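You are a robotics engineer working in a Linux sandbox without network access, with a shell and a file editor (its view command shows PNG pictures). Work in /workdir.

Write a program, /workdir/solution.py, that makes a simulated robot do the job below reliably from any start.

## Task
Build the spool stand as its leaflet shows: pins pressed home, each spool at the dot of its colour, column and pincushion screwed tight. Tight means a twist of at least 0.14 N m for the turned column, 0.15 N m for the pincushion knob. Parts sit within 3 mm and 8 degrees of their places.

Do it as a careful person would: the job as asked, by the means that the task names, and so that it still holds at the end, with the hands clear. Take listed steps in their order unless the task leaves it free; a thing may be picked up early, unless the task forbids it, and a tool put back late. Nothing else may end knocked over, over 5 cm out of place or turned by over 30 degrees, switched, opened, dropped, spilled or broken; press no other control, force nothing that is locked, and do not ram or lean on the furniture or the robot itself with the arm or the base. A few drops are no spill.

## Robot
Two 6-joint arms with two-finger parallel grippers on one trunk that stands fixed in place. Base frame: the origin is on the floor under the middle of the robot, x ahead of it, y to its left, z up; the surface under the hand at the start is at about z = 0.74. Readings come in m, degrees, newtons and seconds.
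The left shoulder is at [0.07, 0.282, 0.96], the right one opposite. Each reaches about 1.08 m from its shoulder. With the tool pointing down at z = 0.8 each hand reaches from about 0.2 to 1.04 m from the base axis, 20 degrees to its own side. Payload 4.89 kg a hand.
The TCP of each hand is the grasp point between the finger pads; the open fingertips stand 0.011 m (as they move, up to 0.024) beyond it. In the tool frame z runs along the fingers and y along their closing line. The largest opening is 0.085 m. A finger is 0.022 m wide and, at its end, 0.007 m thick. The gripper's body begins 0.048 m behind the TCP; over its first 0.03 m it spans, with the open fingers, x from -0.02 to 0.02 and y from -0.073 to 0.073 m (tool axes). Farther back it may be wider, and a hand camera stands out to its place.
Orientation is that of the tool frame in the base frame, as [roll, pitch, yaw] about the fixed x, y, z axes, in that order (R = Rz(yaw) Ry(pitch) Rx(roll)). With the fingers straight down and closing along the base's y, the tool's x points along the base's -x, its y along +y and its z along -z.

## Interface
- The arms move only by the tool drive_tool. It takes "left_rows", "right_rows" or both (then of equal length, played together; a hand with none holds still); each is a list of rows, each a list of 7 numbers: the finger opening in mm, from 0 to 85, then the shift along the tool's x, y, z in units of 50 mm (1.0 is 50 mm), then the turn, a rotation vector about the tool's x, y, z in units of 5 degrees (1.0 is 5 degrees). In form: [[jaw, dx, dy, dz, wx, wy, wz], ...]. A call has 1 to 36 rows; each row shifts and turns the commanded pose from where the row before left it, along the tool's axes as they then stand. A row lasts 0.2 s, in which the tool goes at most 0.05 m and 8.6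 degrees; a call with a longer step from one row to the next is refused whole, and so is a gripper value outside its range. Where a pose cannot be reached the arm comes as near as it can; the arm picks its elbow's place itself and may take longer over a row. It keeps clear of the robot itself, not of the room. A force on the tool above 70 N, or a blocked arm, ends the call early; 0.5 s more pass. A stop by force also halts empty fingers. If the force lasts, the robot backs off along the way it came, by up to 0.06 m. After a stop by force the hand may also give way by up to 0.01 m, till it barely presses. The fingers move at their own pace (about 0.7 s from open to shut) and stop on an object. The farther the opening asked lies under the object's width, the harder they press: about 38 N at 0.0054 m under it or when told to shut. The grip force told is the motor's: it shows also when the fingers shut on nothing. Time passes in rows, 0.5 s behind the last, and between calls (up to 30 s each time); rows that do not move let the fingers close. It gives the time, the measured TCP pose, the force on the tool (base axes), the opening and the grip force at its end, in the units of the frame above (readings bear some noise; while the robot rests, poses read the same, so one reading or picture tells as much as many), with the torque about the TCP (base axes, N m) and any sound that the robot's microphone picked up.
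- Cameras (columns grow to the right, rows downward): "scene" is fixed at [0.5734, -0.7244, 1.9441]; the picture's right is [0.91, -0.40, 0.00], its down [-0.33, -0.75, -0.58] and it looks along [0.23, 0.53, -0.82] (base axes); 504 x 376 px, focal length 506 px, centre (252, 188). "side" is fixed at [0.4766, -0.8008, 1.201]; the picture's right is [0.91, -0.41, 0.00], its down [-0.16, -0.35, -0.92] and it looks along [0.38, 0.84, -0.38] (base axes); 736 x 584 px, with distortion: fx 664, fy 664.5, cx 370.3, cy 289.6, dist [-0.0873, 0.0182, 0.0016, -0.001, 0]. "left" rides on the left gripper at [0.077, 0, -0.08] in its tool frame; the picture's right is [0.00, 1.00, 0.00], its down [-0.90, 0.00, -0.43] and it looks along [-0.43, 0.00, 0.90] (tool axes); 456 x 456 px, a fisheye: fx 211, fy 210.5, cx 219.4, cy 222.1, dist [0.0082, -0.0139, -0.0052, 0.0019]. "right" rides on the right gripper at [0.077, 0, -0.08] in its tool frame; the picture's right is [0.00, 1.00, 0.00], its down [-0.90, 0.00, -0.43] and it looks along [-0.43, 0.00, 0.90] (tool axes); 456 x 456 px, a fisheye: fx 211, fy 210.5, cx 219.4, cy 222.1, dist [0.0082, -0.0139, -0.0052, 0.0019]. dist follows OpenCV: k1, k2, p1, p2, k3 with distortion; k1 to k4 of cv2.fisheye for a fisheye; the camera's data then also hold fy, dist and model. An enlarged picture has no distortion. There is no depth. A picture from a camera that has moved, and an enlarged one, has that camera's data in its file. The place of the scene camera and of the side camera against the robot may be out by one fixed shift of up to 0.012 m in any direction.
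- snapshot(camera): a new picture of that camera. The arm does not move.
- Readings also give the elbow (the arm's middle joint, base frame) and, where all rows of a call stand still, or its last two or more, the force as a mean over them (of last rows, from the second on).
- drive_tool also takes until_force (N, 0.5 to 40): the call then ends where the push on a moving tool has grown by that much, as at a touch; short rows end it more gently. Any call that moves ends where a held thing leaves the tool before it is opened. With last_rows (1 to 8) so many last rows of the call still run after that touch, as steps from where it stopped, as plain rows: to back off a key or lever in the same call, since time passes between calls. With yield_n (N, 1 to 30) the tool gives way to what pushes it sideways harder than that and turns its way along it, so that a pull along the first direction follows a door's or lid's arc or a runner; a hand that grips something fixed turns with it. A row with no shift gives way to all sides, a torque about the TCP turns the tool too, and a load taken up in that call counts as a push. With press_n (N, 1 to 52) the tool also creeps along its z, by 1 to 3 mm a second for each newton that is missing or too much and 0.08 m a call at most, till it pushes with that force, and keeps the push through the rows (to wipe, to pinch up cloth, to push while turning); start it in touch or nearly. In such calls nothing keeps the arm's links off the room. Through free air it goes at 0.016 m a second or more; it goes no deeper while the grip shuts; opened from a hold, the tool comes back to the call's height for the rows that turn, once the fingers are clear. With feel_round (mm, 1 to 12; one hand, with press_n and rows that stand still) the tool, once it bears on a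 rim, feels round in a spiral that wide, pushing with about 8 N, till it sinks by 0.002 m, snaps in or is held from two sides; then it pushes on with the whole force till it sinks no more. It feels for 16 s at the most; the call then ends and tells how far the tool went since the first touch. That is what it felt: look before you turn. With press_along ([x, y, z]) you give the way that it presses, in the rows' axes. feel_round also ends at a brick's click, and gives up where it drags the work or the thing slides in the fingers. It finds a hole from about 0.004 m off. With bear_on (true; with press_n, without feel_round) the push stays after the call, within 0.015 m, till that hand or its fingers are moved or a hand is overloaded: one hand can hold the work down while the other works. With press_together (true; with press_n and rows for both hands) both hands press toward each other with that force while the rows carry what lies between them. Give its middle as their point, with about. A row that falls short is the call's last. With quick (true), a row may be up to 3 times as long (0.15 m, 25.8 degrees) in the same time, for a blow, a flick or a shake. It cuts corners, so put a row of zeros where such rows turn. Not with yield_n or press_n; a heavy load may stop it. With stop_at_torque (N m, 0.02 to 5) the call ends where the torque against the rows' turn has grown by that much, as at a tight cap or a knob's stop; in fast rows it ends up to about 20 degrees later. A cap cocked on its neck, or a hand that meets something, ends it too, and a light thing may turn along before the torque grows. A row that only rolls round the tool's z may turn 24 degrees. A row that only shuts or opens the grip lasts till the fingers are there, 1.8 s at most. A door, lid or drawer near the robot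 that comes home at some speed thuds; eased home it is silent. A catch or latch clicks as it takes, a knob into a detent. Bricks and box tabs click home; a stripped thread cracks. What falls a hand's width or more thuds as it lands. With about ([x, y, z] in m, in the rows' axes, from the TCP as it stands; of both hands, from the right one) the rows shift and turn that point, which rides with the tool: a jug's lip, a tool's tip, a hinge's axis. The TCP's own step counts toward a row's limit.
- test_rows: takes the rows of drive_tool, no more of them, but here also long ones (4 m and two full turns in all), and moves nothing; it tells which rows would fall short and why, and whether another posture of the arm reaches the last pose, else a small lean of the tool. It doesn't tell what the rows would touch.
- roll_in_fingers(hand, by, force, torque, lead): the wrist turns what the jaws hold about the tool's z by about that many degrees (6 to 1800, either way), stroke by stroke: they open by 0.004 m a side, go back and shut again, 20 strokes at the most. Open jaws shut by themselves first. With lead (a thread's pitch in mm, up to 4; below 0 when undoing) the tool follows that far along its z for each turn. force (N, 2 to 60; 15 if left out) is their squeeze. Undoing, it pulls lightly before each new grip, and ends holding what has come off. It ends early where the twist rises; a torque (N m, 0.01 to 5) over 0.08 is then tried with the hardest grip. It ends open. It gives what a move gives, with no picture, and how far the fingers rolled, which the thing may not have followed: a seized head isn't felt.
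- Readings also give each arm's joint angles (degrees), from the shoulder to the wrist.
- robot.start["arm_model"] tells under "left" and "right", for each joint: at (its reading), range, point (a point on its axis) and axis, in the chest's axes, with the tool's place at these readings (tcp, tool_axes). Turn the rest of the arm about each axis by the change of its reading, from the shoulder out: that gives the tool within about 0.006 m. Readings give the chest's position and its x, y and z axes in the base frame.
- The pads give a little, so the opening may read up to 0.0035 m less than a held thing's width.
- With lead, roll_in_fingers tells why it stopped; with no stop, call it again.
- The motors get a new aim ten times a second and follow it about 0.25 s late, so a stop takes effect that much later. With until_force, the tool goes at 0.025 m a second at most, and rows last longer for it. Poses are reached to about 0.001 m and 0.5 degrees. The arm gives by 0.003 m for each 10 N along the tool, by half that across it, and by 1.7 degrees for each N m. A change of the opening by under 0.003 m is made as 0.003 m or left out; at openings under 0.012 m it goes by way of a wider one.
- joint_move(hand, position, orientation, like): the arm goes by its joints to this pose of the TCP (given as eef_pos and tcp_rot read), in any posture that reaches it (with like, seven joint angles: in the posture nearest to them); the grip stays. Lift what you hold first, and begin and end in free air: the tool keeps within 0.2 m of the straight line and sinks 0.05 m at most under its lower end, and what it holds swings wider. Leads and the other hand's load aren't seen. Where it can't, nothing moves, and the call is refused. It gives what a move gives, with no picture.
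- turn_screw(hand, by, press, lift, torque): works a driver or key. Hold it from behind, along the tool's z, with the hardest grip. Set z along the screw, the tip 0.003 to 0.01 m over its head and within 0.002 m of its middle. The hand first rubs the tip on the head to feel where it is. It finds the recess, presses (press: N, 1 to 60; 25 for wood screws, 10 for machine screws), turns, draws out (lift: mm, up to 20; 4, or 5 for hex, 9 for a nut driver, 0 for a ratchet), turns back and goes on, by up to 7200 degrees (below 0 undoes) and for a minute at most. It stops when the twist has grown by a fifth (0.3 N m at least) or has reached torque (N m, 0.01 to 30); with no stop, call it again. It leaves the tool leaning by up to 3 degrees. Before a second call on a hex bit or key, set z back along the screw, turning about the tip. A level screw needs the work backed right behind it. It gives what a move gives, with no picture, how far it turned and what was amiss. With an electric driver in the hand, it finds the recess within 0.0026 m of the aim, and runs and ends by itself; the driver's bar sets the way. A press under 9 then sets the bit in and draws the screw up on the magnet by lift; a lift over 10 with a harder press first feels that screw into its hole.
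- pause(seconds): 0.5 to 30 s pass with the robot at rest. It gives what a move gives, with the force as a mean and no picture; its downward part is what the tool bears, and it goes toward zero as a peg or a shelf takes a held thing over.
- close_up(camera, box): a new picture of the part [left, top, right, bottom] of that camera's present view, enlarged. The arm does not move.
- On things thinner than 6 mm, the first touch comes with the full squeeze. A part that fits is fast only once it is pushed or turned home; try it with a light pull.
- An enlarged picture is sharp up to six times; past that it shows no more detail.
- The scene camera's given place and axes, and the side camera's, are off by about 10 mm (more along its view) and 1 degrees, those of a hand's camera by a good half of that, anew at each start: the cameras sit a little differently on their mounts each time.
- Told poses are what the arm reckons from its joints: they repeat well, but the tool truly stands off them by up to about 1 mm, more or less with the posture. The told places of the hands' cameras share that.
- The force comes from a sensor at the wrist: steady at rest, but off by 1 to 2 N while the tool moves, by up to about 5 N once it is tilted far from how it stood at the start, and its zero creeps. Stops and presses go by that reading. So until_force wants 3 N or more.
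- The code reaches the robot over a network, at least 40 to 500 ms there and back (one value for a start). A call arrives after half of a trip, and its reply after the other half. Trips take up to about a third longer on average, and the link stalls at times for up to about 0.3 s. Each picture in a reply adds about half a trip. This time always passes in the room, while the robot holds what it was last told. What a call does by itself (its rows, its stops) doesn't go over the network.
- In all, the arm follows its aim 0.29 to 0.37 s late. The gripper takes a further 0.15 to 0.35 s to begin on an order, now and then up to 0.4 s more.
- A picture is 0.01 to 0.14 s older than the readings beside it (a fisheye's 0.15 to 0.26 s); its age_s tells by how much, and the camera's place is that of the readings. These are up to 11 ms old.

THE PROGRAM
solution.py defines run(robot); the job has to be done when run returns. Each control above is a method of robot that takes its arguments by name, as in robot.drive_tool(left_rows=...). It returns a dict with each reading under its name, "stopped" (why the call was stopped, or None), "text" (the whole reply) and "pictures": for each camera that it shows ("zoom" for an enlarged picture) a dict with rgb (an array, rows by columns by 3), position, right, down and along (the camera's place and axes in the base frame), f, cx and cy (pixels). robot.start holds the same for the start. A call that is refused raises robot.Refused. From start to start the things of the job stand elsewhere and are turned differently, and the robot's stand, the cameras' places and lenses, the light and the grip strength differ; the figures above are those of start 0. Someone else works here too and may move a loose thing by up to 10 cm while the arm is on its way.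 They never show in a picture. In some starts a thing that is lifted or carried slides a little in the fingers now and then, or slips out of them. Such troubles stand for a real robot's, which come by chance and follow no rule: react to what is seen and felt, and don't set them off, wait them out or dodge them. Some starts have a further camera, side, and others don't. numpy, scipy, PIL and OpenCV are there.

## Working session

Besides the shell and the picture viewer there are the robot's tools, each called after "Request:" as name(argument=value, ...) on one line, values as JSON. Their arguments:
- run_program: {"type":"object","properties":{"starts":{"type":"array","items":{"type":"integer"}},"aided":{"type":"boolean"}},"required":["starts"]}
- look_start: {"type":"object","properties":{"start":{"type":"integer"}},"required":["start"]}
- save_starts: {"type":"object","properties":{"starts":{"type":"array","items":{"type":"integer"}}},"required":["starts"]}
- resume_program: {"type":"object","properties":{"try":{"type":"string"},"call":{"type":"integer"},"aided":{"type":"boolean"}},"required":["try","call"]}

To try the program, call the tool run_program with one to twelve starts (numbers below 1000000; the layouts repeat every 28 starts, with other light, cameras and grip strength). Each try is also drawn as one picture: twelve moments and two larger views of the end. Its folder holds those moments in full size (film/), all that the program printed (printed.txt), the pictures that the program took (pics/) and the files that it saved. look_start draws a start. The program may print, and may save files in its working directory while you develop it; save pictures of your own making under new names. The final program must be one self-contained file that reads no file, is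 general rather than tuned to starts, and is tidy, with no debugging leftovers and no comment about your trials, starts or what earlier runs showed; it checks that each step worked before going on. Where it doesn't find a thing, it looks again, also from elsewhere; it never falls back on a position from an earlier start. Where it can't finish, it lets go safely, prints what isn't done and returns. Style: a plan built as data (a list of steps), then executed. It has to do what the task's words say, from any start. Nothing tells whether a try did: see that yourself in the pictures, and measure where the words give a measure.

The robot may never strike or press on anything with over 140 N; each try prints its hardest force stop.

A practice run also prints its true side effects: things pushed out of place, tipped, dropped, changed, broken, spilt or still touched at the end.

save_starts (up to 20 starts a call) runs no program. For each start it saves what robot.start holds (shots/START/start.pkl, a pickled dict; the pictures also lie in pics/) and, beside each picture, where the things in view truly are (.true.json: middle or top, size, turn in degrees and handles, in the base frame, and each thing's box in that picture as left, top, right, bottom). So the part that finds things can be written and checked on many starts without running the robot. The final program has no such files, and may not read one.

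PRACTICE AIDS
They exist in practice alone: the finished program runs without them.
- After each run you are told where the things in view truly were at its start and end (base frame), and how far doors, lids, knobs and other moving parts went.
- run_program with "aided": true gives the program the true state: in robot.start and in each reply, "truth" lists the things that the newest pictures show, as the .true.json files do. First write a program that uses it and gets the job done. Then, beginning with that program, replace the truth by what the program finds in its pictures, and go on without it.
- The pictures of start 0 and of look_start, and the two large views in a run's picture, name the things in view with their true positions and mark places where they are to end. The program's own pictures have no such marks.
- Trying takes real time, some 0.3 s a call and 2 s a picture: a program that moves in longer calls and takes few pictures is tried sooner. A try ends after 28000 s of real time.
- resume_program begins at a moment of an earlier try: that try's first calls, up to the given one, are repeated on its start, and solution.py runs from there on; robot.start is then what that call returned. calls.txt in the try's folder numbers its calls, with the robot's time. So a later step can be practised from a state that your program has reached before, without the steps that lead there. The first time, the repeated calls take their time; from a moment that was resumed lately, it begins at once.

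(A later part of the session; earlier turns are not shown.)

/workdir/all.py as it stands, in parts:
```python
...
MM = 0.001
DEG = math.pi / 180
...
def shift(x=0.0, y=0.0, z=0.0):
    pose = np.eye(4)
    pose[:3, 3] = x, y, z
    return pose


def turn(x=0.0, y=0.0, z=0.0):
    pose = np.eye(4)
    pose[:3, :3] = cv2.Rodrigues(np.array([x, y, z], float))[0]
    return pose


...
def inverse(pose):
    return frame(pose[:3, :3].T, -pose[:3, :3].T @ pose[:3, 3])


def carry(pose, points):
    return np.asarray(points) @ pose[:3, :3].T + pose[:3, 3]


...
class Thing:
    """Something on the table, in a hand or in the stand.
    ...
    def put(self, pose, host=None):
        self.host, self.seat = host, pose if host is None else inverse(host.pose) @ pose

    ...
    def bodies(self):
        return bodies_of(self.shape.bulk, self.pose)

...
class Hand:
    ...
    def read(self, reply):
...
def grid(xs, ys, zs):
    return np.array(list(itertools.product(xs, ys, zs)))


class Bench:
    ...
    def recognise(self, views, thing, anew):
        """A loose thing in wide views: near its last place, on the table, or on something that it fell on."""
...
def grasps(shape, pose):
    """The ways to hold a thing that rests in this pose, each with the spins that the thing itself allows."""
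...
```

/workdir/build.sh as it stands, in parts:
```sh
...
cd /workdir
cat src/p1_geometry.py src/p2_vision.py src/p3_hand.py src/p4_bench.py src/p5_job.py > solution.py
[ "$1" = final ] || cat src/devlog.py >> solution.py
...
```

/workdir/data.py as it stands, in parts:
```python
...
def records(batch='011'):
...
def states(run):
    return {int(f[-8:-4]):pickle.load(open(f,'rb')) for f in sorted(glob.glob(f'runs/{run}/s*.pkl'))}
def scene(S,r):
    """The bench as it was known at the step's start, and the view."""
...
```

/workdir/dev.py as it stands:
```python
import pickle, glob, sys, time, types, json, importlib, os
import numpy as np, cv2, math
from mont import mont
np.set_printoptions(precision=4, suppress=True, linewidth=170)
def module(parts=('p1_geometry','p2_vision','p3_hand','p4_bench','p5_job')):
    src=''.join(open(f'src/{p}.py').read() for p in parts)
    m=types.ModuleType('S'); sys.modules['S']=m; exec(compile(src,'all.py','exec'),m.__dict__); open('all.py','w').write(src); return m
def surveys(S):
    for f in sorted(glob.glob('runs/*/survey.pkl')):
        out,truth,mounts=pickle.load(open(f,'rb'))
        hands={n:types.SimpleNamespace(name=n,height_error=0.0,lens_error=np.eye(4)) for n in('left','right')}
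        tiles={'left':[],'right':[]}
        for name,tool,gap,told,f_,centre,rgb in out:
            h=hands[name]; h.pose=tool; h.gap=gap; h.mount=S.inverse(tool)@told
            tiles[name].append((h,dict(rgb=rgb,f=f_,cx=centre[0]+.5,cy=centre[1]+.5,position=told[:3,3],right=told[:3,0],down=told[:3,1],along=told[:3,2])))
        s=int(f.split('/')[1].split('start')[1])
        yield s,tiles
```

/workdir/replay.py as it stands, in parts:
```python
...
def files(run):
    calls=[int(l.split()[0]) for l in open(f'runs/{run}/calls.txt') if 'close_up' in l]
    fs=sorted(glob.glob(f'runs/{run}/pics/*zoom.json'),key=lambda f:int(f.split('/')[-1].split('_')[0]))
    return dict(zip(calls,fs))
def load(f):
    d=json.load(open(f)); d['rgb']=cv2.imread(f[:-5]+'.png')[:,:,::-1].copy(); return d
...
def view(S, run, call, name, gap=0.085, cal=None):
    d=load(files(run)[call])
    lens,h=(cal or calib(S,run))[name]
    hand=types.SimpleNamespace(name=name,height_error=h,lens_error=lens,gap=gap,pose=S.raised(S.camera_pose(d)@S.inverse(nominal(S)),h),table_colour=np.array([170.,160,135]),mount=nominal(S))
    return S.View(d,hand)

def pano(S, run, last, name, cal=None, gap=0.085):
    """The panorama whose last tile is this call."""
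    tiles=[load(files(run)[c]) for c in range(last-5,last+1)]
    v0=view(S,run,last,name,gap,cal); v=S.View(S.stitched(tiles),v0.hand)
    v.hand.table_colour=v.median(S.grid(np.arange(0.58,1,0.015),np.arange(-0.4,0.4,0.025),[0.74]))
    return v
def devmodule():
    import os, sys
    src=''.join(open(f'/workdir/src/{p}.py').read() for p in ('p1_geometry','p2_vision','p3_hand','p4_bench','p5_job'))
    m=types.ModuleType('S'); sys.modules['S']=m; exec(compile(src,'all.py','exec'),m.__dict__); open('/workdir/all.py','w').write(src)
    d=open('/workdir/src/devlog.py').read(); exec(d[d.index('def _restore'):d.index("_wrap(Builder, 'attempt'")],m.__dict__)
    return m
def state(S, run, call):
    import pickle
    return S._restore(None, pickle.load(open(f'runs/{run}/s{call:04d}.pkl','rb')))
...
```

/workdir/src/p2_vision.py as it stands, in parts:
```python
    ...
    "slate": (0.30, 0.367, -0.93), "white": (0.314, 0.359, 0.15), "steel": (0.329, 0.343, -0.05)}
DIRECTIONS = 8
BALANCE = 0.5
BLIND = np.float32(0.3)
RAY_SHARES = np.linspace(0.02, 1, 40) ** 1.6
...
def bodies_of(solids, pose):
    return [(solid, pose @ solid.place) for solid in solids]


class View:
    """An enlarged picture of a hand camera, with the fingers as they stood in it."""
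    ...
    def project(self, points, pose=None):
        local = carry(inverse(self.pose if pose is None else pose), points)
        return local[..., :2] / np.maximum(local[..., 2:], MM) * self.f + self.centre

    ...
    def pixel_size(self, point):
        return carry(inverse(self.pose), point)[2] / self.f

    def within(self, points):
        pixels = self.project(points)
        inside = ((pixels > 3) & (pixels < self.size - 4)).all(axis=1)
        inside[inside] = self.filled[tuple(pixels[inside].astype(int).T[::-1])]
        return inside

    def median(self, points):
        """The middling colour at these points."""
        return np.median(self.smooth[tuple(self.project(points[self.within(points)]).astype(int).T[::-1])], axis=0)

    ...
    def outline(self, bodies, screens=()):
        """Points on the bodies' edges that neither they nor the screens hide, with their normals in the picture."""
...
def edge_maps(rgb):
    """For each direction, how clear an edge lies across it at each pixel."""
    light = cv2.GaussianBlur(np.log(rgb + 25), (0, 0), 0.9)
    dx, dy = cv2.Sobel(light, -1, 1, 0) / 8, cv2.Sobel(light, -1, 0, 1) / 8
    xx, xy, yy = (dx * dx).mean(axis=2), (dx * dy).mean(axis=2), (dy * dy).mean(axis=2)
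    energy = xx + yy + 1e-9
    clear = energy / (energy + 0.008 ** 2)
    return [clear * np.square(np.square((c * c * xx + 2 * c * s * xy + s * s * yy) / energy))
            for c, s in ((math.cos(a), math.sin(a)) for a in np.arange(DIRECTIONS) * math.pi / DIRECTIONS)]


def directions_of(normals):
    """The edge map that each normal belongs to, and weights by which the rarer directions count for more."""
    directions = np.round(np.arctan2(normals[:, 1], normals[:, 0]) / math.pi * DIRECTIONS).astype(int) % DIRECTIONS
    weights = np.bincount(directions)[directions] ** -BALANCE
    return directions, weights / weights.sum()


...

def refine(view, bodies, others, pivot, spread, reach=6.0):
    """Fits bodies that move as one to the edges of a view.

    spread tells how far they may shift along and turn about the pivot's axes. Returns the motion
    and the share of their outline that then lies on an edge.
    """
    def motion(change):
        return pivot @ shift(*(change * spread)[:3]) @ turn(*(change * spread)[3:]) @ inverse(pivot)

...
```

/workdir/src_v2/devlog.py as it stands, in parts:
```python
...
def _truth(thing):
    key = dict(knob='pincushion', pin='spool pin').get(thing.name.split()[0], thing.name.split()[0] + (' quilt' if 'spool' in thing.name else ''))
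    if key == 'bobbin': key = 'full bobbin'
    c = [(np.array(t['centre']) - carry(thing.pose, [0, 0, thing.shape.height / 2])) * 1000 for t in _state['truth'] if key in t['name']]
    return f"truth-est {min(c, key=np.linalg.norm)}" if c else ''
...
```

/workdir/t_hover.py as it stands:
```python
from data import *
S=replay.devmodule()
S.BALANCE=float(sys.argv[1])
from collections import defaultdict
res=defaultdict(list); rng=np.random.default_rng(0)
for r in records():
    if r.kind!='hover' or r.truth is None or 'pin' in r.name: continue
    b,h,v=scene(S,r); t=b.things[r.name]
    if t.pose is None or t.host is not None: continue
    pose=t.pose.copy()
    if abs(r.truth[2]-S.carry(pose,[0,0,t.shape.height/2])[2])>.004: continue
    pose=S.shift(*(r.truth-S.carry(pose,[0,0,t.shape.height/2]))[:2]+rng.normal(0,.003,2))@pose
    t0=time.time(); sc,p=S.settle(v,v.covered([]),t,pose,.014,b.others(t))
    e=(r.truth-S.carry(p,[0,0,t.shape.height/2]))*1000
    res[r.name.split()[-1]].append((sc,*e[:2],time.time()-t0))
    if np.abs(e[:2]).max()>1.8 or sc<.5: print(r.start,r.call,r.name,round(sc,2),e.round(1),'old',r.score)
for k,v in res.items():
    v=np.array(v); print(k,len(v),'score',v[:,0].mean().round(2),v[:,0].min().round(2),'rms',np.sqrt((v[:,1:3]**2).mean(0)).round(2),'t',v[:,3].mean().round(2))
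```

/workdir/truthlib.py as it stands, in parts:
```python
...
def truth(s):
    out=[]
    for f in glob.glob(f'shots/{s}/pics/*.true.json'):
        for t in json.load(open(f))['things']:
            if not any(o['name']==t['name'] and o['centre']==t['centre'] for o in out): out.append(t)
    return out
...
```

View /workdir/tmp/m.jpg

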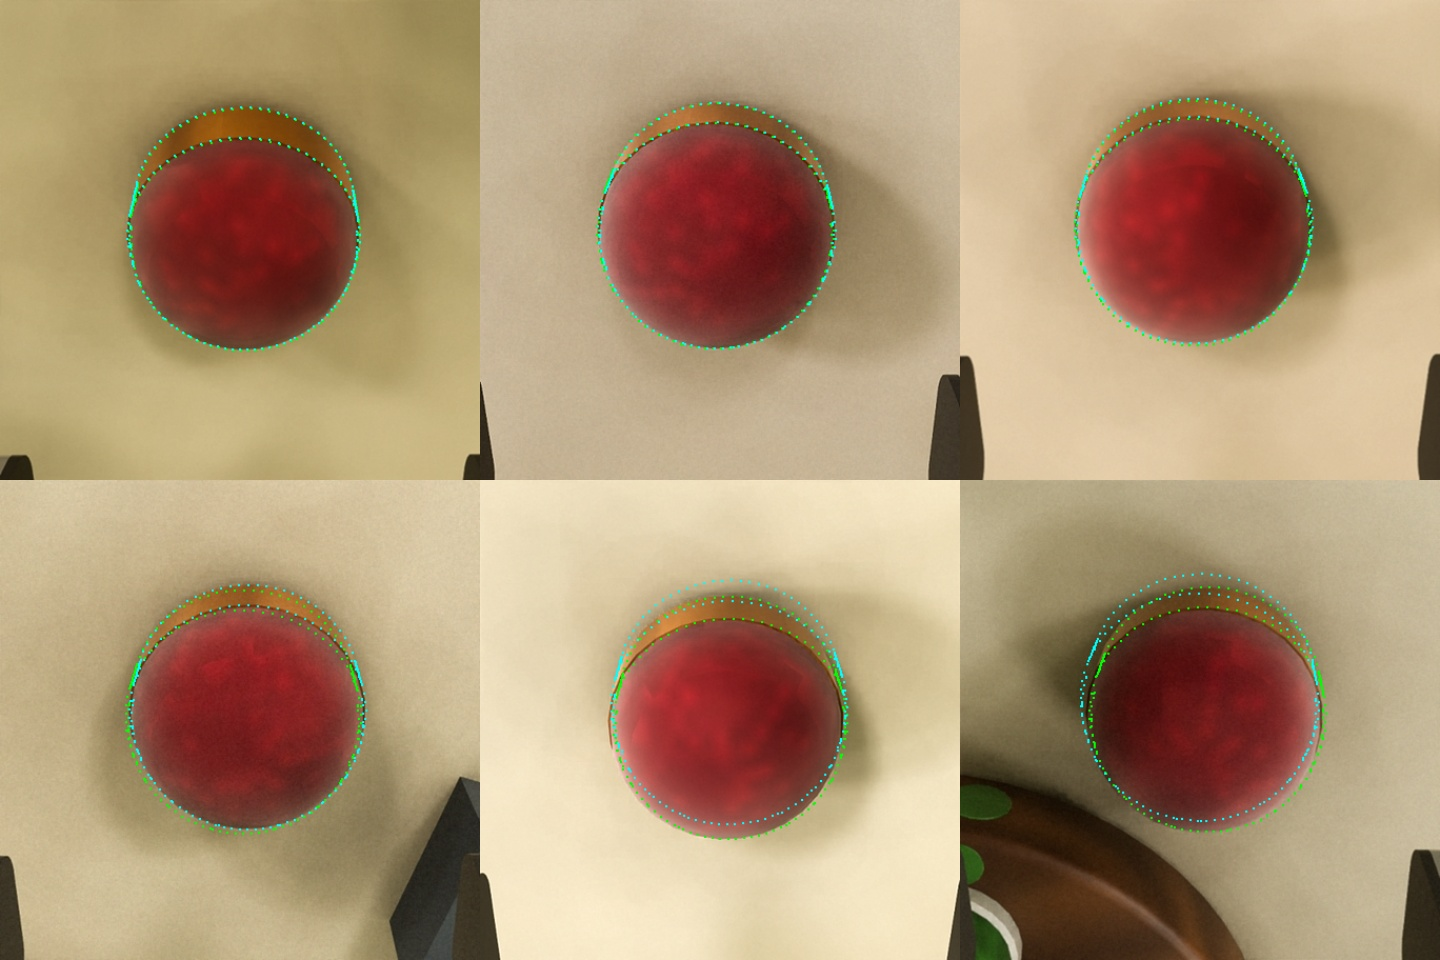

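```bash
cd /workdir && ls runs/011_start200/pics | head -8; ls shots | tr '\n' ' '; cat truthlib.py; grep -h recognise runs/011_start200/log.txt | head -30; grep -h recognise runs/011_start2*/log.txt | awk '{print $4,$5,$6}' | grep -E "bobbin|thimble" | sort | awk '{printf "%s; ", $0}'
```

```text
000_left.json
000_left.png
000_right.json
000_right.png
000_scene.json
000_scene.png
000_side.json
000_side.png
0 1 10 11 12 13 14 15 16 17 18 19 2 20 21 22 23 24 25 26 27 3 4 5 6 7 8 9 import json, glob, pickle, numpy as np
def truth(s):
    out=[]
    for f in glob.glob(f'shots/{s}/pics/*.true.json'):
        for t in json.load(open(f))['things']:
            if not any(o['name']==t['name'] and o['centre']==t['centre'] for o in out): out.append(t)
    return out
def start(s): return pickle.load(open(f'shots/{s}/start.pkl','rb'))
[16 13s]   recognise leaflet 0.64 [ 929.  -483.3  780.8] tipped 0
[16 13s]   recognise base 0.79 [675.2 -40.9 751.3] tipped 0
[16 13s]   recognise rack 0.73 [784.9 222.2 752.8] tipped 0
[16 13s]   recognise column 0.70 [951.1  60.1 755.5] tipped 90
[58 132s]   recognise leaflet 0.63 [ 934.6 -480.7  781. ] tipped 0
[58 132s]   recognise base 0.79 [680.6 -37.2 752. ] tipped 0
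[58 132s]   recognise rack 0.72 [771.5 226.3 752.4] tipped 0
[58 132s]   recognise column 0.70 [934.8  65.  755.3] tipped 90
[58 132s]   recognise deck 0.68 [1013.9  335.3  752.8] tipped 0
[58 132s]   recognise red spool 0.78 [ 781.2 -409.7  764.5] tipped 0
[58 132s]   recognise yellow spool 0.57 [ 660.8 -221.6  764.7] tipped 0
[58 132s]   recognise green spool 0.75 [ 761.2 -505.7  764.6] tipped 0
[58 132s]   recognise blue spool 0.68 [ 749.3 -212.5  764.7] tipped 0
[58 132s]   recognise pink spool 0.73 [ 695.1 -362.3  764.6] tipped 0
[58 132s]   recognise knob 0.74 [910.2 -83.7 758.6] tipped 0
[58 132s]   recognise bobbin 1 0.60 [850.3   1.9 745.8] tipped 0
[58 132s]   recognise bobbin 2 0.60 [ 803.2 -262.2  745.8] tipped 0
[58 132s]   recognise thimble 0.55 [ 820.9 -117.8  751.1] tipped 0
[465 1102s]   recognise leaflet 0.65 [ 934.8 -480.9  780.3] tipped 0
[465 1102s]   recognise base 1.00 [680.1 -35.7 752.1] tipped 0
[465 1102s]   recognise rack 0.77 [771.8 226.1 752.3] tipped 0
[465 1102s]   recognise bobbin 1 0.37 [851.6   2.3 745.7] tipped 0
[465 1102s]   recognise bobbin 2 0.61 [ 802.5 -262.2  745.8] tipped 0
[465 1102s]   recognise thimble 0.58 [ 820.1 -118.   751.1] tipped 0
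[481 1124s]   recognise bobbin 1 0.53 [850.6   2.1 745.7] tipped 0
[515 1180s]   recognise leaflet 0.64 [ 935.9 -481.2  780. ] tipped 0
[515 1180s]   recognise base 1.00 [680.1 -36.2 752.1] tipped 0
[515 1180s]   recognise rack 0.82 [771.7 225.9 752.2] tipped 0
[515 1180s]   recognise bobbin 1 0.43 [851.2   2.2 745.7] tipped 0
[515 1180s]   recognise bobbin 2 0.60 [ 802.8 -262.2  745.8] tipped 0
bobbin 1 0.00; bobbin 1 0.00; bobbin 1 0.00; bobbin 1 0.37; bobbin 1 0.39; bobbin 1 0.43; bobbin 1 0.44; bobbin 1 0.49; bobbin 1 0.50; bobbin 1 0.52; bobbin 1 0.53; bobbin 1 0.53; bobbin 1 0.53; bobbin 1 0.53; bobbin 1 0.54; bobbin 1 0.55; bobbin 1 0.55; bobbin 1 0.55; bobbin 1 0.55; bobbin 1 0.55; bobbin 1 0.55; bobbin 1 0.56; bobbin 1 0.56; bobbin 1 0.56; bobbin 1 0.57; bobbin 1 0.58; bobbin 1 0.58; bobbin 1 0.58; bobbin 1 0.58; bobbin 1 0.58; bobbin 1 0.58; bobbin 1 0.58; bobbin 1 0.58; bobbin 1 0.59; bobbin 1 0.59; bobbin 1 0.59; bobbin 1 0.59; bobbin 1 0.59; bobbin 1 0.59; bobbin 1 0.60; bobbin 1 0.60; bobbin 1 0.60; bobbin 1 0.60; bobbin 1 0.60; bobbin 1 0.61; bobbin 1 0.61; bobbin 1 0.61; bobbin 1 0.61; bobbin 1 0.61; bobbin 1 0.62; bobbin 1 0.62; bobbin 1 0.62; bobbin 1 0.62; bobbin 1 0.62; bobbin 1 0.62; bobbin 1 0.63; bobbin 1 0.63; bobbin 1 0.63; bobbin 1 0.63; bobbin 1 0.64; bobbin 1 0.64; bobbin 1 0.64; bobbin 1 0.64; bobbin 1 0.64; bobbin 1 0.65; bobbin 1 0.65; bobbin 1 0.66; bobbin 1 0.67; bobbin 1 0.68; bobbin 1 0.71; bobbin 1 0.72; bobbin 1 0.72; bobbin 1 0.73; bobbin 1 0.75; bobbin 2 0.48; bobbin 2 0.50; bobbin 2 0.52; bobbin 2 0.52; bobbin 2 0.53; bobbin 2 0.54; bobbin 2 0.54; bobbin 2 0.55; bobbin 2 0.56; bobbin 2 0.56; bobbin 2 0.56; bobbin 2 0.57; bobbin 2 0.57; bobbin 2 0.57; bobbin 2 0.58; bobbin 2 0.58; bobbin 2 0.58; bobbin 2 0.58; bobbin 2 0.58; bobbin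 2 0.59; bobbin 2 0.59; bobbin 2 0.59; bobbin 2 0.59; bobbin 2 0.59; bobbin 2 0.59; bobbin 2 0.59; bobbin 2 0.59; bobbin 2 0.59; bobbin 2 0.59; bobbin 2 0.59; bobbin 2 0.59; bobbin 2 0.60; bobbin 2 0.60; bobbin 2 0.60; bobbin 2 0.60; bobbin 2 0.60; bobbin 2 0.60; bobbin 2 0.60; bobbin 2 0.60; bobbin 2 0.60; bobbin 2 0.61; bobbin 2 0.61; bobbin 2 0.61; bobbin 2 0.61; bobbin 2 0.61; bobbin 2 0.61; bobbin 2 0.61; bobbin 2 0.61; bobbin 2 0.61; bobbin 2 0.62; bobbin 2 0.62; bobbin 2 0.63; bobbin 2 0.63; bobbin 2 0.63; bobbin 2 0.64; bobbin 2 0.64; bobbin 2 0.65; bobbin 2 0.65; bobbin 2 0.65; bobbin 2 0.65; bobbin 2 0.66; bobbin 2 0.66; bobbin 2 0.66; bobbin 2 0.67; bobbin 2 0.67; bobbin 2 0.68; bobbin 2 0.68; bobbin 2 0.68; thimble 0.35 [; thimble 0.37 [; thimble 0.38 [; thimble 0.40 [; thimble 0.41 [; thimble 0.41 [; thimble 0.42 [; thimble 0.42 [733.; thimble 0.43 [; thimble 0.43 [; thimble 0.43 [; thimble 0.43 [; thimble 0.44 [732.6; thimble 0.45 [; thimble 0.45 [; thimble 0.46 [; thimble 0.46 [; thimble 0.46 [; thimble 0.46 [732.1; thimble 0.48 [; thimble 0.48 [; thimble 0.48 [733.; thimble 0.48 [733.; thimble 0.48 [981.5; thimble 0.49 [; thimble 0.49 [732.3; thimble 0.49 [732.4; thimble 0.49 [981.; thimble 0.50 [732.8; thimble 0.50 [733.5; thimble 0.51 [; thimble 0.51 [; thimble 0.51 [; thimble 0.51 [732.8; thimble 0.51 [733.1; thimble 0.52 [; thimble 0.52 [732.9; thimble 0.52 [821.6; thimble 0.52 [976.7; thimble 0.52 [977.; thimble 0.53 [; thimble 0.53 [; thimble 0.53 [732.4; thimble 0.53 [976.1; thimble 0.53 [979.5; thimble 0.53 [981.8; thimble 0.53 [982.1; thimble 0.54 [; thimble 0.54 [; thimble 0.54 [; thimble 0.54 [; thimble 0.54 [; thimble 0.54 [732.9; thimble 0.54 [975.8; thimble 0.54 [976.9; thimble 0.55 [; thimble 0.55 [; thimble 0.55 [976.9; thimble 0.56 [; thimble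 0.56 [; thimble 0.57 [; thimble 0.57 [; thimble 0.57 [821.2; thimble 0.58 [; thimble 0.58 [; thimble 0.58 [; thimble 0.58 [; thimble 0.58 [; thimble 0.58 [; thimble 0.58 [; thimble 0.58 [; thimble 0.58 [732.8; thimble 0.58 [820.1; thimble 0.59 [; thimble 0.59 [; thimble 0.59 [; thimble 0.59 [; thimble 0.60 [; thimble 0.60 [; thimble 0.60 [; thimble 0.61 [; thimble 0.62 [; thimble 0.63 [; thimble 0.63 [; thimble 0.64 [; thimble 0.65 [; thimble 0.65 [; thimble 0.65 [; thimble 0.65 [; 
```

```bash
cd /workdir && python - <<'EOF'
p=open('src/p2_vision.py').read()
p=p.replace('''    clear = energy / (energy + 0.008 ** 2)
''','''    if SHARP:
        steep = np.sqrt(energy)
        crest = np.maximum(steep - SHARP[0] * cv2.GaussianBlur(steep, (0, 0), SHARP[1]), 0) ** 2
        clear = crest / (crest + SHARP[2] ** 2)
    else:
        clear = energy / (energy + 0.008 ** 2)
''').replace('DIRECTIONS = 8\n','DIRECTIONS = 8\nSHARP = None\n')
open('src/p2_vision.py','w').write(p)
EOF
cat > t_wide.py <<'EOF'
from data import *; import truthlib
from collections import defaultdict
S=replay.devmodule()
exec(sys.argv[1] if len(sys.argv)>1 else '',S.__dict__)
KEY=dict(knob='pincushion',bobbin='full bobbin')
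res=defaultdict(list); t00=time.time()
for d in sorted(glob.glob('runs/011_start*')):
    run=d.split('/')[1]; start=int(run[9:])
    if start==201: continue
    log=open(d+'/log.txt').read(); c=int(re.findall(r'\[(\d+) \d+s\] calibrated right',log)[0])
    ps=[p for p in sorted(int(f[-13:-9]) for f in glob.glob(d+'/v*_pano.jpg')) if p>c][:2]
    views=[replay.pano(S,run,p,n) for p,n in zip(ps,('left','right'))]
    b=replay.state(S,run,min(k for k in states(run) if k>c)).bench
    for t in b.things.values():
        if t.host is None: t.put(None)
    T=truthlib.truth(start%28)
    for n,t in b.things.items():
        if t.host: continue
        sc,p=b.recognise(views,t,True)
        key=KEY.get(n.split()[0],n.split()[0]+' quilt'*('spool' in n))
        cs=[np.array(x['centre']) for x in T if key in x['name']]
        e=min([np.linalg.norm((c-S.carry(p,[0,0,t.shape.height/2]))[:2]) for c in cs])*1000 if cs and p is not None else -1
        if n in('leaflet',): e=0
        if sc>S.LIKELY: t.put(p)
        res[n.split()[-1] if 'spool' in n else n.split()[0]].append([sc,e,0]); 
        if e>4 or sc<.48: print(start,n,round(sc,2),round(e,1))
    for n in ('column','red spool','pink spool','knob','bobbin 1','thimble','pin 1'):
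        ghost=S.Thing(n,b.things[n].shape); sc,p=b.recognise(views,ghost,True)
        res['false '+n].append([sc,0,0])
for k,v in res.items():
    v=np.array(v); print(f'{k:18s} score mean {v[:,0].mean():.2f} min {v[:,0].min():.2f} max {v[:,0].max():.2f} err med {np.median(v[:,1]):.1f} max {v[:,1].max():.1f}')
print(time.time()-t00)
EOF
sed -i 's/^S.BALANCE=float(sys.argv\[1\])/exec(sys.argv[1] if len(sys.argv)>1 else "",S.__dict__)/; s/or .pin. in r.name: continue/or "pin "in r.name or r.name=="column": continue/' t_hover.py
export OMP_NUM_THREADS=1 OPENBLAS_NUM_THREADS=1
for a in "SHARP=(0.8,2.0,0.004)" "SHARP=(0.7,2.5,0.005)" "SHARP=(0.9,3,0.004)" "SHARP=(1.0,2,0.003)"; do echo $a; python t_hover.py "$a" | tail -9; done
```

```text
SHARP=(0.8,2.0,0.004)
207 60 yellow spool 0.74 [-1.9  0.6  0.2] old 0.8
208 583 knob 0.28 [-3.1 -2.5 -1.3] old 0.44
spool 36 score 0.73 0.58 rms [0.64 0.49] t 0.12
deck 6 score 0.68 0.65 rms [0.57 0.48] t 1.0
knob 17 score 0.63 0.28 rms [1.06 0.79] t 0.13
1 6 score 0.63 0.61 rms [1.16 0.26] t 0.1
SHARP=(0.7,2.5,0.005)
207 60 yellow spool 0.75 [-1.9  0.6  0.2] old 0.8
208 583 knob 0.28 [-3.1 -2.5 -1.3] old 0.44
211 387 knob 0.51 [-3.6  2.9  0.6] old 0.61
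spool 36 score 0.74 0.59 rms [0.64 0.49] t 0.1
deck 6 score 0.69 0.66 rms [0.57 0.48] t 1.0
knob 17 score 0.64 0.28 rms [1.37 1.05] t 0.12
1 6 score 0.63 0.61 rms [1.16 0.26] t 0.09
SHARP=(0.9,3,0.004)
207 60 yellow spool 0.73 [-1.9  0.6  0.2] old 0.8
208 583 knob 0.27 [-3.1 -2.5 -1.3] old 0.44
spool 36 score 0.71 0.57 rms [0.64 0.49] t 0.09
deck 6 score 0.67 0.63 rms [0.57 0.48] t 0.73
knob 17 score 0.62 0.27 rms [1.06 0.79] t 0.1
1 6 score 0.6 0.59 rms [1.16 0.26] t 0.06
SHARP=(1.0,2,0.003)
207 60 yellow spool 0.71 [-1.9  0.6  0.2] old 0.8
208 583 knob 0.26 [-3.1 -2.5 -1.3] old 0.44
211 387 knob 0.48 [-0.4 -0.5  0.4] old 0.61
spool 36 score 0.71 0.55 rms [0.65 0.49] t 0.08
deck 6 score 0.64 0.61 rms [0.57 0.48] t 0.71
knob 17 score 0.6 0.26 rms [1.06 0.79] t 0.1
1 6 score 0.58 0.56 rms [1.16 0.26] t 0.05
```

```bash
cd /workdir && export OMP_NUM_THREADS=1 OPENBLAS_NUM_THREADS=1; (python t_wide.py "BALANCE=0" > tmp/w0.txt 2>&1 &  python t_wide.py "SHARP=(0.8,2.5,0.004)" > tmp/w1.txt 2>&1; wait); cat tmp/w0.txt; echo; cat tmp/w1.txt
```

```text
Still running in the background as job /tmp/bash_jobs.1000/670eb051d894 (pid 4987).
```

```bash
cd /workdir && cat /tmp/bash_jobs.1000/670eb051d894/stdout
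```

```text
202 column 0.64 30.1
203 red spool 0.7 6.0
203 yellow spool 0.64 5.1
203 green spool 0.73 4.5
203 thimble 0.58 6.7
205 red spool 0.58 5.2
205 knob 0.71 5.6
205 thimble 0.54 4.8
206 base 0.79 4.7
206 deck 0.75 5.2
206 red spool 0.76 7.5
206 yellow spool 0.66 4.8
206 blue spool 0.72 5.3
206 knob 0.56 5.8
206 thimble 0.55 4.8
207 column 0.62 34.3
208 thimble 0.42 1.1
209 column 0.63 35.6
210 yellow spool 0.69 5.2
210 green spool 0.7 8.5
210 blue spool 0.74 6.2
210 thimble 0.41 8.3
211 thimble 0.36 24.6
leaflet            score mean 0.64 min 0.59 max 0.68 err med 0.0 max 0.0
base               score mean 0.79 min 0.78 max 0.82 err med 1.4 max 4.7
rack               score mean 0.72 min 0.62 max 0.77 err med -1.0 max -1.0
column             score mean 0.65 min 0.59 max 0.71 err med 2.1 max 35.6
deck               score mean 0.72 min 0.59 max 0.77 err med 2.2 max 5.2
spool              score mean 0.70 min 0.51 max 0.80 err med 1.9 max 8.5
knob               score mean 0.65 min 0.56 max 0.73 err med 2.2 max 5.8
bobbin             score mean 0.59 min 0.50 max 0.71 err med 1.4 max 3.4
thimble            score mean 0.52 min 0.36 max 0.65 err med 1.4 max 24.6
false column       score mean 0.30 min 0.00 max 0.53 err med 0.0 max 0.0
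false red spool    score mean 0.03 min 0.00 max 0.37 err med 0.0 max 0.0
false pink spool   score mean 0.00 min 0.00 max 0.00 err med 0.0 max 0.0
false knob         score mean 0.00 min 0.00 max 0.00 err med 0.0 max 0.0
false bobbin 1     score mean 0.00 min 0.00 max 0.00 err med 0.0 max 0.0
false thimble      score mean 0.38 min 0.34 max 0.43 err med 0.0 max 0.0
false pin 1        score mean 0.26 min 0.00 max 0.66 err med 0.0 max 0.0
1070.7943263053894

203 red spool 0.64 6.1
203 yellow spool 0.6 5.2
203 green spool 0.65 4.5
203 blue spool 0.6 5.6
203 thimble 0.5 4.8
205 column 0.52 39.1
205 red spool 0.53 5.3
205 blue spool 0.62 4.1
205 thimble 0.51 4.8
206 base 0.77 4.7
206 column 0.6 4.9
206 deck 0.67 5.1
206 red spool 0.65 7.4
206 yellow spool 0.59 4.8
206 blue spool 0.65 5.3
206 knob 0.52 5.8
206 thimble 0.53 4.9
207 column 0.52 34.3
207 thimble 0.47 3.7
208 thimble 0.37 1.1
210 yellow spool 0.61 5.2
210 green spool 0.66 8.6
210 blue spool 0.67 6.2
leaflet            score mean 0.59 min 0.54 max 0.64 err med 0.0 max 0.0
base               score mean 0.77 min 0.75 max 0.79 err med 0.9 max 4.7
rack               score mean 0.68 min 0.51 max 0.77 err med -1.0 max -1.0
column             score mean 0.58 min 0.52 max 0.66 err med 1.9 max 39.1
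deck               score mean 0.63 min 0.52 max 0.68 err med 2.3 max 5.1
spool              score mean 0.64 min 0.50 max 0.75 err med 1.7 max 8.6
knob               score mean 0.63 min 0.52 max 0.69 err med 1.2 max 5.8
bobbin             score mean 0.56 min 0.49 max 0.70 err med 1.4 max 3.4
thimble            score mean 0.51 min 0.37 max 0.62 err med 1.3 max 4.9
false column       score mean 0.20 min 0.00 max 0.33 err med 0.0 max 0.0
false red spool    score mean 0.03 min 0.00 max 0.34 err med 0.0 max 0.0
false pink spool   score mean 0.00 min 0.00 max 0.00 err med 0.0 max 0.0
false knob         score mean 0.00 min 0.00 max 0.00 err med 0.0 max 0.0
false bobbin 1     score mean 0.00 min 0.00 max 0.00 err med 0.0 max 0.0
false thimble      score mean 0.35 min 0.34 max 0.37 err med 0.0 max 0.0
false pin 1        score mean 0.12 min 0.00 max 0.34 err med 0.0 max 0.0
1055.5751569271088
```

```bash
cd /workdir && python - <<'EOF'
p=open('src/p2_vision.py').read()
a=p.index('    if SHARP:\n'); b=p.index('    return [clear * np.square')
p=p[:a]+'''    steep = np.sqrt(energy)
    crest = np.maximum(steep - 0.8 * cv2.GaussianBlur(steep, (0, 0), 2.5), 0) ** 2
    clear = crest / (crest + 0.004 ** 2)
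'''+p[b:]
p=p.replace('SHARP = None\n','').replace('BALANCE = 0.5\n','').replace('** -BALANCE','** -0.5')
p=p.replace('"""For each direction, how clear an edge lies across it at each pixel."""','"""For each direction, how clear and sharp an edge lies across it at each pixel."""')
p=p.replace('''def refine(view, bodies''','''def agreement(view, bodies, others, shifts):
    """For each of many small shifts, how well the bodies' outline then lies on the edges of a view."""
    points, normals = view.outline(bodies, others + view.fingers)
    points, normals = points[view.within(points)], normals[view.within(points)]
    if len(points) < 12:
        return np.zeros(len(shifts))
    scale = max(1.0, 0.55 * MM / view.pixel_size(points.mean(axis=0)))
    spaced = np.unique(view.project(points) // (3 * scale), axis=0, return_index=True)[1]
    layers = np.array(edge_maps(cv2.resize(view.rgb, None, fx=1 / scale, fy=1 / scale, interpolation=cv2.INTER_AREA)))
    cells = ((view.project(points[spaced] + shifts[:, None]) + 0.5) / scale).astype(int)
    directions, weights = directions_of(normals[spaced])
    return layers[directions, cells[..., 1].clip(0, layers.shape[1] - 1), cells[..., 0].clip(0, layers.shape[2] - 1)] @ weights


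def refine(view, bodies''')
open('src/p2_vision.py','w').write(p)
EOF
cat > t_hand.py <<'EOF'
from data import *
S=replay.devmodule(); MM,DEG=S.MM,S.DEG
def nominal(r,t):
    shape=t.shape
    for pose in (np.eye(4), S.shift(z=shape.radius)@S.turn(y=math.pi/2)):
        for g,_ in S.grasps(shape,pose):
            if g.slant==r.slant: return g
def grids(r):
    b,h,v=scene(S,r); t=b.things[r.name]; g=nominal(r,t)
    if g is None: return None
    h.gap=g.width; v=S.View(replay.load(replay.files(r.run)[r.call]),h)
    pose=h.pose@S.inverse(g.tool)
    if t.shape.keyed: return None
    others=[x for o in b.others(t) for x in o.bodies() if np.linalg.norm(o.middle-S.carry(pose,t.shape.middle))<.2]
    pivot=h.pose@S.shift(*g.pinch)
    down=-h.pose[2,:3]*[1,0,1]; down/=np.linalg.norm(down); across=np.array([down[2],0,-down[0]])
    X,Y,Z=np.arange(-6,6.1,.5),np.array([-.7,0,.7]),np.arange(-4,10.1,.5); P=np.arange(-12,12.1,1.)
    off=S.grid(X,Y,Z)*MM; shifts=off@np.array([across,[0,1,0],down])@h.pose[:3,:3].T
    sc=np.array([S.agreement(v,S.bodies_of(t.shape.solids,pivot@S.turn(y=p*DEG)@S.inverse(pivot)@pose),others,shifts) for p in P])
    terr=None if r.truth is None else (h.pose[:3,:3].T@(r.truth-S.carry(pose,[0,0,t.shape.height/2])))@np.array([across,[0,1,0],down]).T*1000
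    arm=(h.pose[:3,:3].T@(S.carry(pose,[0,0,t.shape.height/2])-pivot[:3,3]))@np.array([across,[0,1,0],down]).T*1000
    foot=(h.pose[:3,:3].T@(pose[:3,3]-pivot[:3,3]))@np.array([across,[0,1,0],down]).T*1000
    return dict(r=vars(r),sc=sc.astype(np.float16),off=off*1000,P=P,terr=terr,arm=arm,foot=foot)
if __name__=='__main__':
    k=int(sys.argv[1]); out=[]; t0=time.time()
    rs=[r for r in records() if r.kind=='hand' and r.ntry>1 and r.start!=201][k::2]
    for r in rs:
        g=grids(r)
        if g: out.append(g)
    pickle.dump(out,open(f'tmp/grids{k}.pkl','wb')); print(len(out),time.time()-t0)
EOF
export OMP_NUM_THREADS=1 OPENBLAS_NUM_THREADS=1; (python t_hand.py 0 & python t_hand.py 1; wait)
```

```text
82 78.83568835258484
87 84.92730474472046
```

```bash
cd /workdir && cat > t_hand2.py <<'EOF'
import pickle, numpy as np, sys
np.set_printoptions(precision=1,suppress=True,linewidth=200)
G=pickle.load(open('tmp/grids0.pkl','rb'))+pickle.load(open('tmp/grids1.pkl','rb'))
G.sort(key=lambda g:(g['r']['start'],g['r']['call']))
def solve(g,T=60,c=4,n=(1,.5,.5,.8),w=(3,.5,5,7)):
    off,P=g['off'],g['P']
    q=lambda s:.5*(((off/np.array(s[:3]))**2).sum(1)[None]+((P/s[3])**2)[:,None])
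    tot=g['sc'].astype(float)*T-np.minimum(q(n),q(w)+c)
    i,j=np.unravel_index(tot.argmax(),tot.shape)
    return off[j],P[i],float(g['sc'][i,j]),float(g['sc'].max())
for g in G:
    o,p,s,m=solve(g); r=g['r']
    ctr=o+np.radians(p)*np.array([g['arm'][2],0,-g['arm'][0]])
    e=None if g['terr'] is None else g['terr']-ctr
    big=abs(o[0])>1.2 or abs(o[2])>1 or abs(p)>1 or s<.5 or (e is not None and np.abs(e).max()>1.6)
    if big: print(r['start'],r['call'],r['name'],r['slant'],'try',r['ntry'],'off',o,p,f'score {s:.2f} max {m:.2f}','truth',g['terr'],'err',e)
from collections import defaultdict
d=defaultdict(list)
for g in G: d[g['r']['name'].split()[-1] if 'spool' in g['r']['name'] else g['r']['name'].split()[0]].append(solve(g)[2])
for k,v in d.items(): print(k,len(v),np.round(np.percentile(v,[0,10,50,100])*100))
EOF
python t_hand2.py
```

```text
200 67 column -45.0 try 2 off [-0.5  0.   0. ] 0.0 score 0.19 max 0.25 truth [ -7.4   0.8 -44.5] err [ -6.9   0.8 -44.5]
200 160 pin 2 -15.0 try 2 off [-5.5 -0.7  3. ] 4.0 score 0.83 max 0.83 truth [ 0.8 -0.6 -1.5] err [ 4.9  0.1 -4.5]
200 182 pin 3 -15.0 try 2 off [-4.   0.   2.5] 3.0 score 0.78 max 0.79 truth [0.4 0.4 0.2] err [ 3.4  0.4 -2.3]
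200 265 yellow spool -15.0 try 2 off [0. 0. 0.] 0.0 score 0.74 max 0.77 truth [-1.7 -0.1 -0.7] err [-1.7 -0.1 -0.7]
202 95 column 135.0 try 2 off [1.5 0.  0. ] 0.0 score 0.41 max 0.48 truth [-34.7   0.1  -0.5] err [-36.2   0.1  -0.5]
202 109 column 60.0 try 2 off [ 0.   0.  -0.5] 9.0 score 0.28 max 0.29 truth [10.4  1.3 -5.8] err [ 4.7  1.3 -5.3]
203 84 column 45.0 try 2 off [6. 0. 6.] -4.0 score 0.37 max 0.38 truth [  7.4  -0.7 -42. ] err [  3.9  -0.7 -48. ]
203 182 pin 2 -15.0 try 2 off [-6.   0.7  3. ] 5.0 score 0.85 max 0.85 truth [ 1.9 -0.3  0.5] err [ 6.4 -1.  -3.1]
204 69 column 60.0 try 2 off [ 2.  0. -2.] 9.0 score 0.28 max 0.28 truth [ 11.   -0.  -42.5] err [  3.4  -0.  -40.5]
204 184 pin 3 -15.0 try 2 off [-5.  0.  3.] 3.0 score 0.82 max 0.82 truth [ 0.3 -0.5 -0.5] err [ 4.4 -0.5 -3.5]
204 206 pin 4 -15.0 try 2 off [-0.5  0.   0.5] 1.0 score 0.74 max 0.74 truth [ 1.5  0.2 -0.3] err [ 1.7  0.2 -0.8]
204 321 green spool -15.0 try 2 off [-0.5  0.   1.5] 3.0 score 0.76 max 0.76 truth [ 4.5 -0.1  0.6] err [ 4.  -0.1 -0.9]
204 342 blue spool -15.0 try 2 off [0.5 0.  4. ] 1.0 score 0.81 max 0.81 truth [4.5 1.2 2.3] err [ 3.6  1.2 -1.7]
204 352 blue spool -15.0 try 3 off [1.  0.  3.5] 1.0 score 0.82 max 0.82 truth [4.4 2.  2.8] err [ 3.   2.  -0.7]
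204 407 knob 0.0 try 2 off [0.  0.  1.5] -3.0 score 0.76 max 0.76 truth [ 2.1 -1.  -0.4] err [ 1.8 -1.  -1.9]
204 416 knob 0.0 try 3 off [0.5 0.  1. ] 1.0 score 0.72 max 0.73 truth [ 1.8 -1.  -0.6] err [ 1.4 -1.  -1.6]
204 425 knob 0.0 try 4 off [0. 0. 2.] -1.0 score 0.73 max 0.73 truth [ 2.4 -0.2 -0.2] err [ 2.2 -0.2 -2.2]
205 77 column 105.0 try 2 off [1. 0. 0.] 0.0 score 0.29 max 0.36 truth [-35.9  -0.3   4.5] err [-36.9  -0.3   4.5]
205 91 column 45.0 try 2 off [5.5 0.  0. ] -9.0 score 0.35 max 0.35 truth [ 6.1  0.3 -8.6] err [ 6.3  0.3 -8.6]
205 124 column -30.0 try 2 off [-0.5  0.   0. ] 0.0 score 0.26 max 0.32 truth [ -5.1   0.7 -48.6] err [ -4.6   0.7 -48.6]
205 265 pin 4 -15.0 try 2 off [0.5 0.  2. ] 0.0 score 0.70 max 0.70 truth [ 0.2 -0.2  1.3] err [-0.3 -0.2 -0.7]
205 287 pin 5 -15.0 try 2 off [-0.5  0.   0. ] 0.0 score 0.69 max 0.72 truth [-1.2 -0.5 -2.2] err [-0.7 -0.5 -2.2]
205 309 red spool -15.0 try 2 off [-1.   0.   1.5] 2.0 score 0.71 max 0.71 truth [ 0.7  0.9 -0.7] err [ 1.   0.9 -2.2]
205 366 yellow spool -15.0 try 2 off [0.5 0.  0.5] -1.0 score 0.67 max 0.69 truth [ 0.9 -1.6 -0.9] err [ 0.8 -1.6 -1.4]
205 402 blue spool -15.0 try 2 off [0. 0. 0.] 1.0 score 0.78 max 0.79 truth [-0.2  0.9 -2.1] err [-0.5  0.9 -2.1]
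205 420 pink spool -15.0 try 2 off [0.  0.  0.5] 0.0 score 0.68 max 0.71 truth [-1.8 -1.1 -1.6] err [-1.8 -1.1 -2.1]
205 495 knob 0.0 try 4 off [-2.   0.   2.5] -2.0 score 0.76 max 0.76 truth [ 0.5  0.2 -0.5] err [ 2.3  0.2 -3. ]
206 85 column -105.0 try 2 off [ 0.  -0.7  1. ] -1.0 score 0.74 max 0.75 truth [ 1.1 -0.5 -0.7] err [ 1.1  0.2 -1.7]
206 101 column 60.0 try 2 off [ 1.5 -0.7 -1.5] 9.0 score 0.30 max 0.30 truth [ 10.5   0.  -42.4] err [  3.4   0.7 -40.9]
206 115 column 0.0 try 2 off [1. 0. 0.] -1.0 score 0.35 max 0.39 truth [ 0.6 -0.1 -0.1] err [ 0.2 -0.1 -0.1]
206 178 pin 1 0.0 try 2 off [ 0.  -0.7  0.5] 0.0 score 0.49 max 0.57 truth None err None
206 187 pin 1 0.0 try 3 off [-2.  -0.7  3.5] 1.0 score 0.59 max 0.63 truth None err None
206 223 pin 1 0.0 try 4 off [-2.  -0.7  3.5] 1.0 score 0.71 max 0.71 truth None err None
206 272 pin 1 0.0 try 4 off [-5.5 -0.7  7. ] 3.0 score 0.71 max 0.72 truth None err None
206 290 pin 1 0.0 try 2 off [-3.  -0.7  4. ] 1.0 score 0.62 max 0.64 truth None err None
206 299 pin 1 0.0 try 3 off [-5.5 -0.7  7. ] 3.0 score 0.64 max 0.64 truth None err None
206 309 pin 1 0.0 try 4 off [-6.  -0.7  8. ] 3.0 score 0.65 max 0.65 truth None err None
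206 329 pin 1 0.0 try 5 off [-1.5 -0.7  3. ] 1.0 score 0.73 max 0.73 truth None err None
206 347 pin 1 0.0 try 2 off [-1.5 -0.7  3.5] 1.0 score 0.59 max 0.60 truth None err None
206 381 pin 2 -15.0 try 3 off [ 0.5 -0.7  0.5] 0.0 score 0.78 max 0.79 truth [ 0.8  0.  -1.3] err [ 0.3  0.7 -1.8]
206 414 pin 3 -15.0 try 2 off [-0.5 -0.7  0.5] 1.0 score 0.51 max 0.54 truth [ 1.7 -0.7 -1.5] err [ 1.9  0.  -2. ]
206 436 pin 4 -15.0 try 2 off [-2.5 -0.7  6. ] 4.0 score 0.77 max 0.77 truth [ 3.2 -0.1 -2.3] err [ 4.4  0.6 -7.9]
207 93 column -120.0 try 2 off [0. 0. 4.] -2.0 score 0.40 max 0.40 truth [29.6  0.3  5.3] err [29.6  0.3  1.3]
207 108 column 60.0 try 2 off [2.5 0.  1. ] -6.0 score 0.24 max 0.26 truth [11.9  0.4 -5.3] err [13.1  0.4 -6.3]
207 113 column 60.0 try 3 off [ 3.5  0.  -1.5] 11.0 score 0.37 max 0.37 truth [ 11.4  -0.1 -17.5] err [  0.9  -0.1 -16.1]
207 128 column 0.0 try 2 off [0.5 0.7 4. ] -4.0 score 0.28 max 0.28 truth [ 8.2 -1.  -0.3] err [10.2 -1.7 -4.3]
207 180 column 0.0 try 3 off [1.5 0.7 3.5] -4.0 score 0.31 max 0.31 truth [ 7.9 -0.  -0.2] err [ 8.9 -0.7 -3.6]
207 245 column 60.0 try 2 off [ 0.5 -0.7  4. ] 9.0 score 0.32 max 0.33 truth [ 11.6   0.8 -42.2] err [  5.5   1.5 -46.2]
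207 372 pin 2 -15.0 try 5 off [-2.5  0.  -0.5] 10.0 score 0.81 max 0.81 truth [ 1.5  0.9 -1.6] err [ 0.8  0.9 -0.4]
207 424 pin 2 -15.0 try 6 off [ 0.   0.  -2.5] 9.0 score 0.76 max 0.76 truth [ 1.8  0.3 -0.9] err [-1.1  0.3  2.3]
207 433 pin 2 -15.0 try 7 off [-1.5  0.  -1.5] 10.0 score 0.82 max 0.82 truth [ 1.6 -0.2 -0.7] err [-0.2 -0.2  0.7]
207 443 pin 2 -15.0 try 8 off [-2.  0. -1.] 11.0 score 0.79 max 0.79 truth [ 1.5 -0.3 -0.5] err [-0.1 -0.3  0.1]
207 452 pin 2 -15.0 try 9 off [ 4.   0.  -3.5] 12.0 score 0.73 max 0.73 truth [ 3.1  0.5 -1.8] err [-4.8  0.5  1.3]
207 512 pin 2 -15.0 try 10 off [4.  0.  4.5] 12.0 score 0.65 max 0.65 truth [ 5.3  0.5 -2.6] err [-2.6  0.5 -7.6]
208 110 column 60.0 try 2 off [-0.5  0.   0. ] 0.0 score 0.22 max 0.30 truth [ 12.   -0.2 -40.7] err [ 12.5  -0.2 -40.7]
208 322 green spool -15.0 try 2 off [-1.5  0.   0. ] 1.0 score 0.71 max 0.71 truth [-0.1  0.7 -1.3] err [ 1.1  0.7 -1.3]
208 359 pink spool -15.0 try 2 off [-0.5  0.   5. ] 5.0 score 0.75 max 0.75 truth [ 3.  -0.3  3.3] err [ 1.8 -0.3 -1.7]
208 411 pink spool -15.0 try 3 off [0.  0.  4.5] 5.0 score 0.75 max 0.75 truth [ 2.5 -0.6  3.6] err [ 0.8 -0.6 -0.9]
208 425 pink spool -15.0 try 2 off [-1.5  0.   5. ] 4.0 score 0.70 max 0.70 truth [ 1.  -0.5  3.6] err [ 1.1 -0.5 -1.4]
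208 464 knob 0.0 try 2 off [-1.5  0.   0. ] 0.0 score 0.71 max 0.76 truth [-1.1 -0.3  0.5] err [ 0.4 -0.3  0.5]
208 473 knob 0.0 try 3 off [-2.5  0.   2. ] 2.0 score 0.77 max 0.77 truth [-1.5  0.4  1.1] err [ 1.2  0.4 -0.9]
208 482 knob 0.0 try 4 off [-2.5  0.   2. ] 1.0 score 0.78 max 0.78 truth [-0.4  0.5  0.9] err [ 2.2  0.5 -1.1]
208 491 knob 0.0 try 5 off [-1.5  0.   0.5] 1.0 score 0.73 max 0.76 truth [-1.3  0.2  0.6] err [0.3 0.2 0.1]
209 84 knob 0.0 try 2 off [-3.5  0.   1.5] -2.0 score 0.79 max 0.79 truth [-2.2 -0.3  1. ] err [ 1.1 -0.3 -0.5]
209 108 column 60.0 try 2 off [ 2.   0.  -1.5] 11.0 score 0.28 max 0.28 truth [ 12.4  -1.  -41.5] err [  3.4  -1.  -40. ]
209 200 pin 1 -15.0 try 4 off [-3.5  0.   3.5] 2.0 score 0.75 max 0.75 truth None err None
209 223 pin 2 -15.0 try 2 off [-2.5  0.   2.5] 2.0 score 0.75 max 0.77 truth [-0.6 -1.1 -0.2] err [ 1.3 -1.1 -2.7]
209 253 pin 3 -15.0 try 3 off [-3.   0.   2.5] 2.0 score 0.77 max 0.80 truth [ 1.2 -1.1  0.1] err [ 3.5 -1.1 -2.4]
209 297 pin 5 -15.0 try 2 off [-5.  0.  3.] 3.0 score 0.61 max 0.61 truth [-0.6 -0.2 -1.2] err [ 3.4 -0.2 -4.2]
209 500 knob 0.0 try 2 off [-1.5  0.   3. ] 0.0 score 0.76 max 0.76 truth [-0.1  0.2  0.8] err [ 1.4  0.2 -2.2]
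209 529 knob 0.0 try 5 off [0.5 0.  1.5] -3.0 score 0.73 max 0.73 truth [0.7 0.6 0.5] err [-0.2  0.6 -1. ]
210 78 column -45.0 try 2 off [ 0.  -0.7  0. ] 0.0 score 0.16 max 0.26 truth [ -6.2   0.7 -46.1] err [ -6.2   1.4 -46.1]
210 93 column 0.0 try 2 off [ 0.  -0.7  0.5] -1.0 score 0.47 max 0.50 truth [-1.3  0.3  0.3] err [-0.7  1.  -0.2]
210 152 pin 1 -15.0 try 2 off [-0.5 -0.7  3. ] 1.0 score 0.68 max 0.73 truth None err None
210 161 pin 1 -15.0 try 3 off [0.  0.  2.5] 1.0 score 0.71 max 0.71 truth None err None
210 170 pin 1 -15.0 try 4 off [ 2.5 -0.7  0. ] -1.0 score 0.70 max 0.72 truth None err None
210 179 pin 1 -15.0 try 5 off [-4.  -0.7  5.5] 0.0 score 0.72 max 0.72 truth None err None
210 207 pin 1 -15.0 try 6 off [-2.   0.   2.5] 7.0 score 0.73 max 0.74 truth None err None
210 216 pin 1 -15.0 try 7 off [-3.  -0.7  3. ] 7.0 score 0.78 max 0.78 truth None err None
210 225 pin 1 -15.0 try 8 off [-6.  -0.7  3.5] 11.0 score 0.78 max 0.78 truth None err None
210 244 pin 1 -15.0 try 2 off [-1.5 -0.7  1.5] 7.0 score 0.73 max 0.73 truth None err None
210 253 pin 1 -15.0 try 3 off [ 3.5 -0.7 -1. ] 3.0 score 0.73 max 0.74 truth None err None
210 263 pin 1 -15.0 try 4 off [-4.  -0.7  4.5] 8.0 score 0.73 max 0.74 truth None err None
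210 273 pin 1 -15.0 try 5 off [ 1.5 -0.7 -1.5] 11.0 score 0.69 max 0.69 truth None err None
211 94 column -60.0 try 2 off [ 0.5 -0.7 -4. ] -7.0 score 0.28 max 0.28 truth [-19.9  -0.7 -34.6] err [-16.   -0.  -30.6]
211 321 green spool -15.0 try 2 off [0.5 0.  0. ] 1.0 score 0.74 max 0.76 truth [ 1.8  1.7 -0.4] err [ 0.9  1.7 -0.4]
211 395 knob 0.0 try 2 off [-3.5  0.   0.5] 4.0 score 0.76 max 0.76 truth [-4.   0.3  0.4] err [-0.   0.3 -0.2]
211 416 knob 0.0 try 3 off [-4.5  0.   2.5] -1.0 score 0.81 max 0.81 truth [-3.4  0.1  0.6] err [ 0.9  0.1 -1.8]
211 421 knob 0.0 try 4 off [-3.   0.   2.5] 1.0 score 0.80 max 0.80 truth [-3.9  0.3  1.5] err [-0.8  0.3 -1. ]
column 31 [16. 24. 35. 74.]
pin 74 [49. 62. 71. 85.]
spool 36 [64. 67. 73. 82.]
knob 28 [67. 71. 73. 81.]
```

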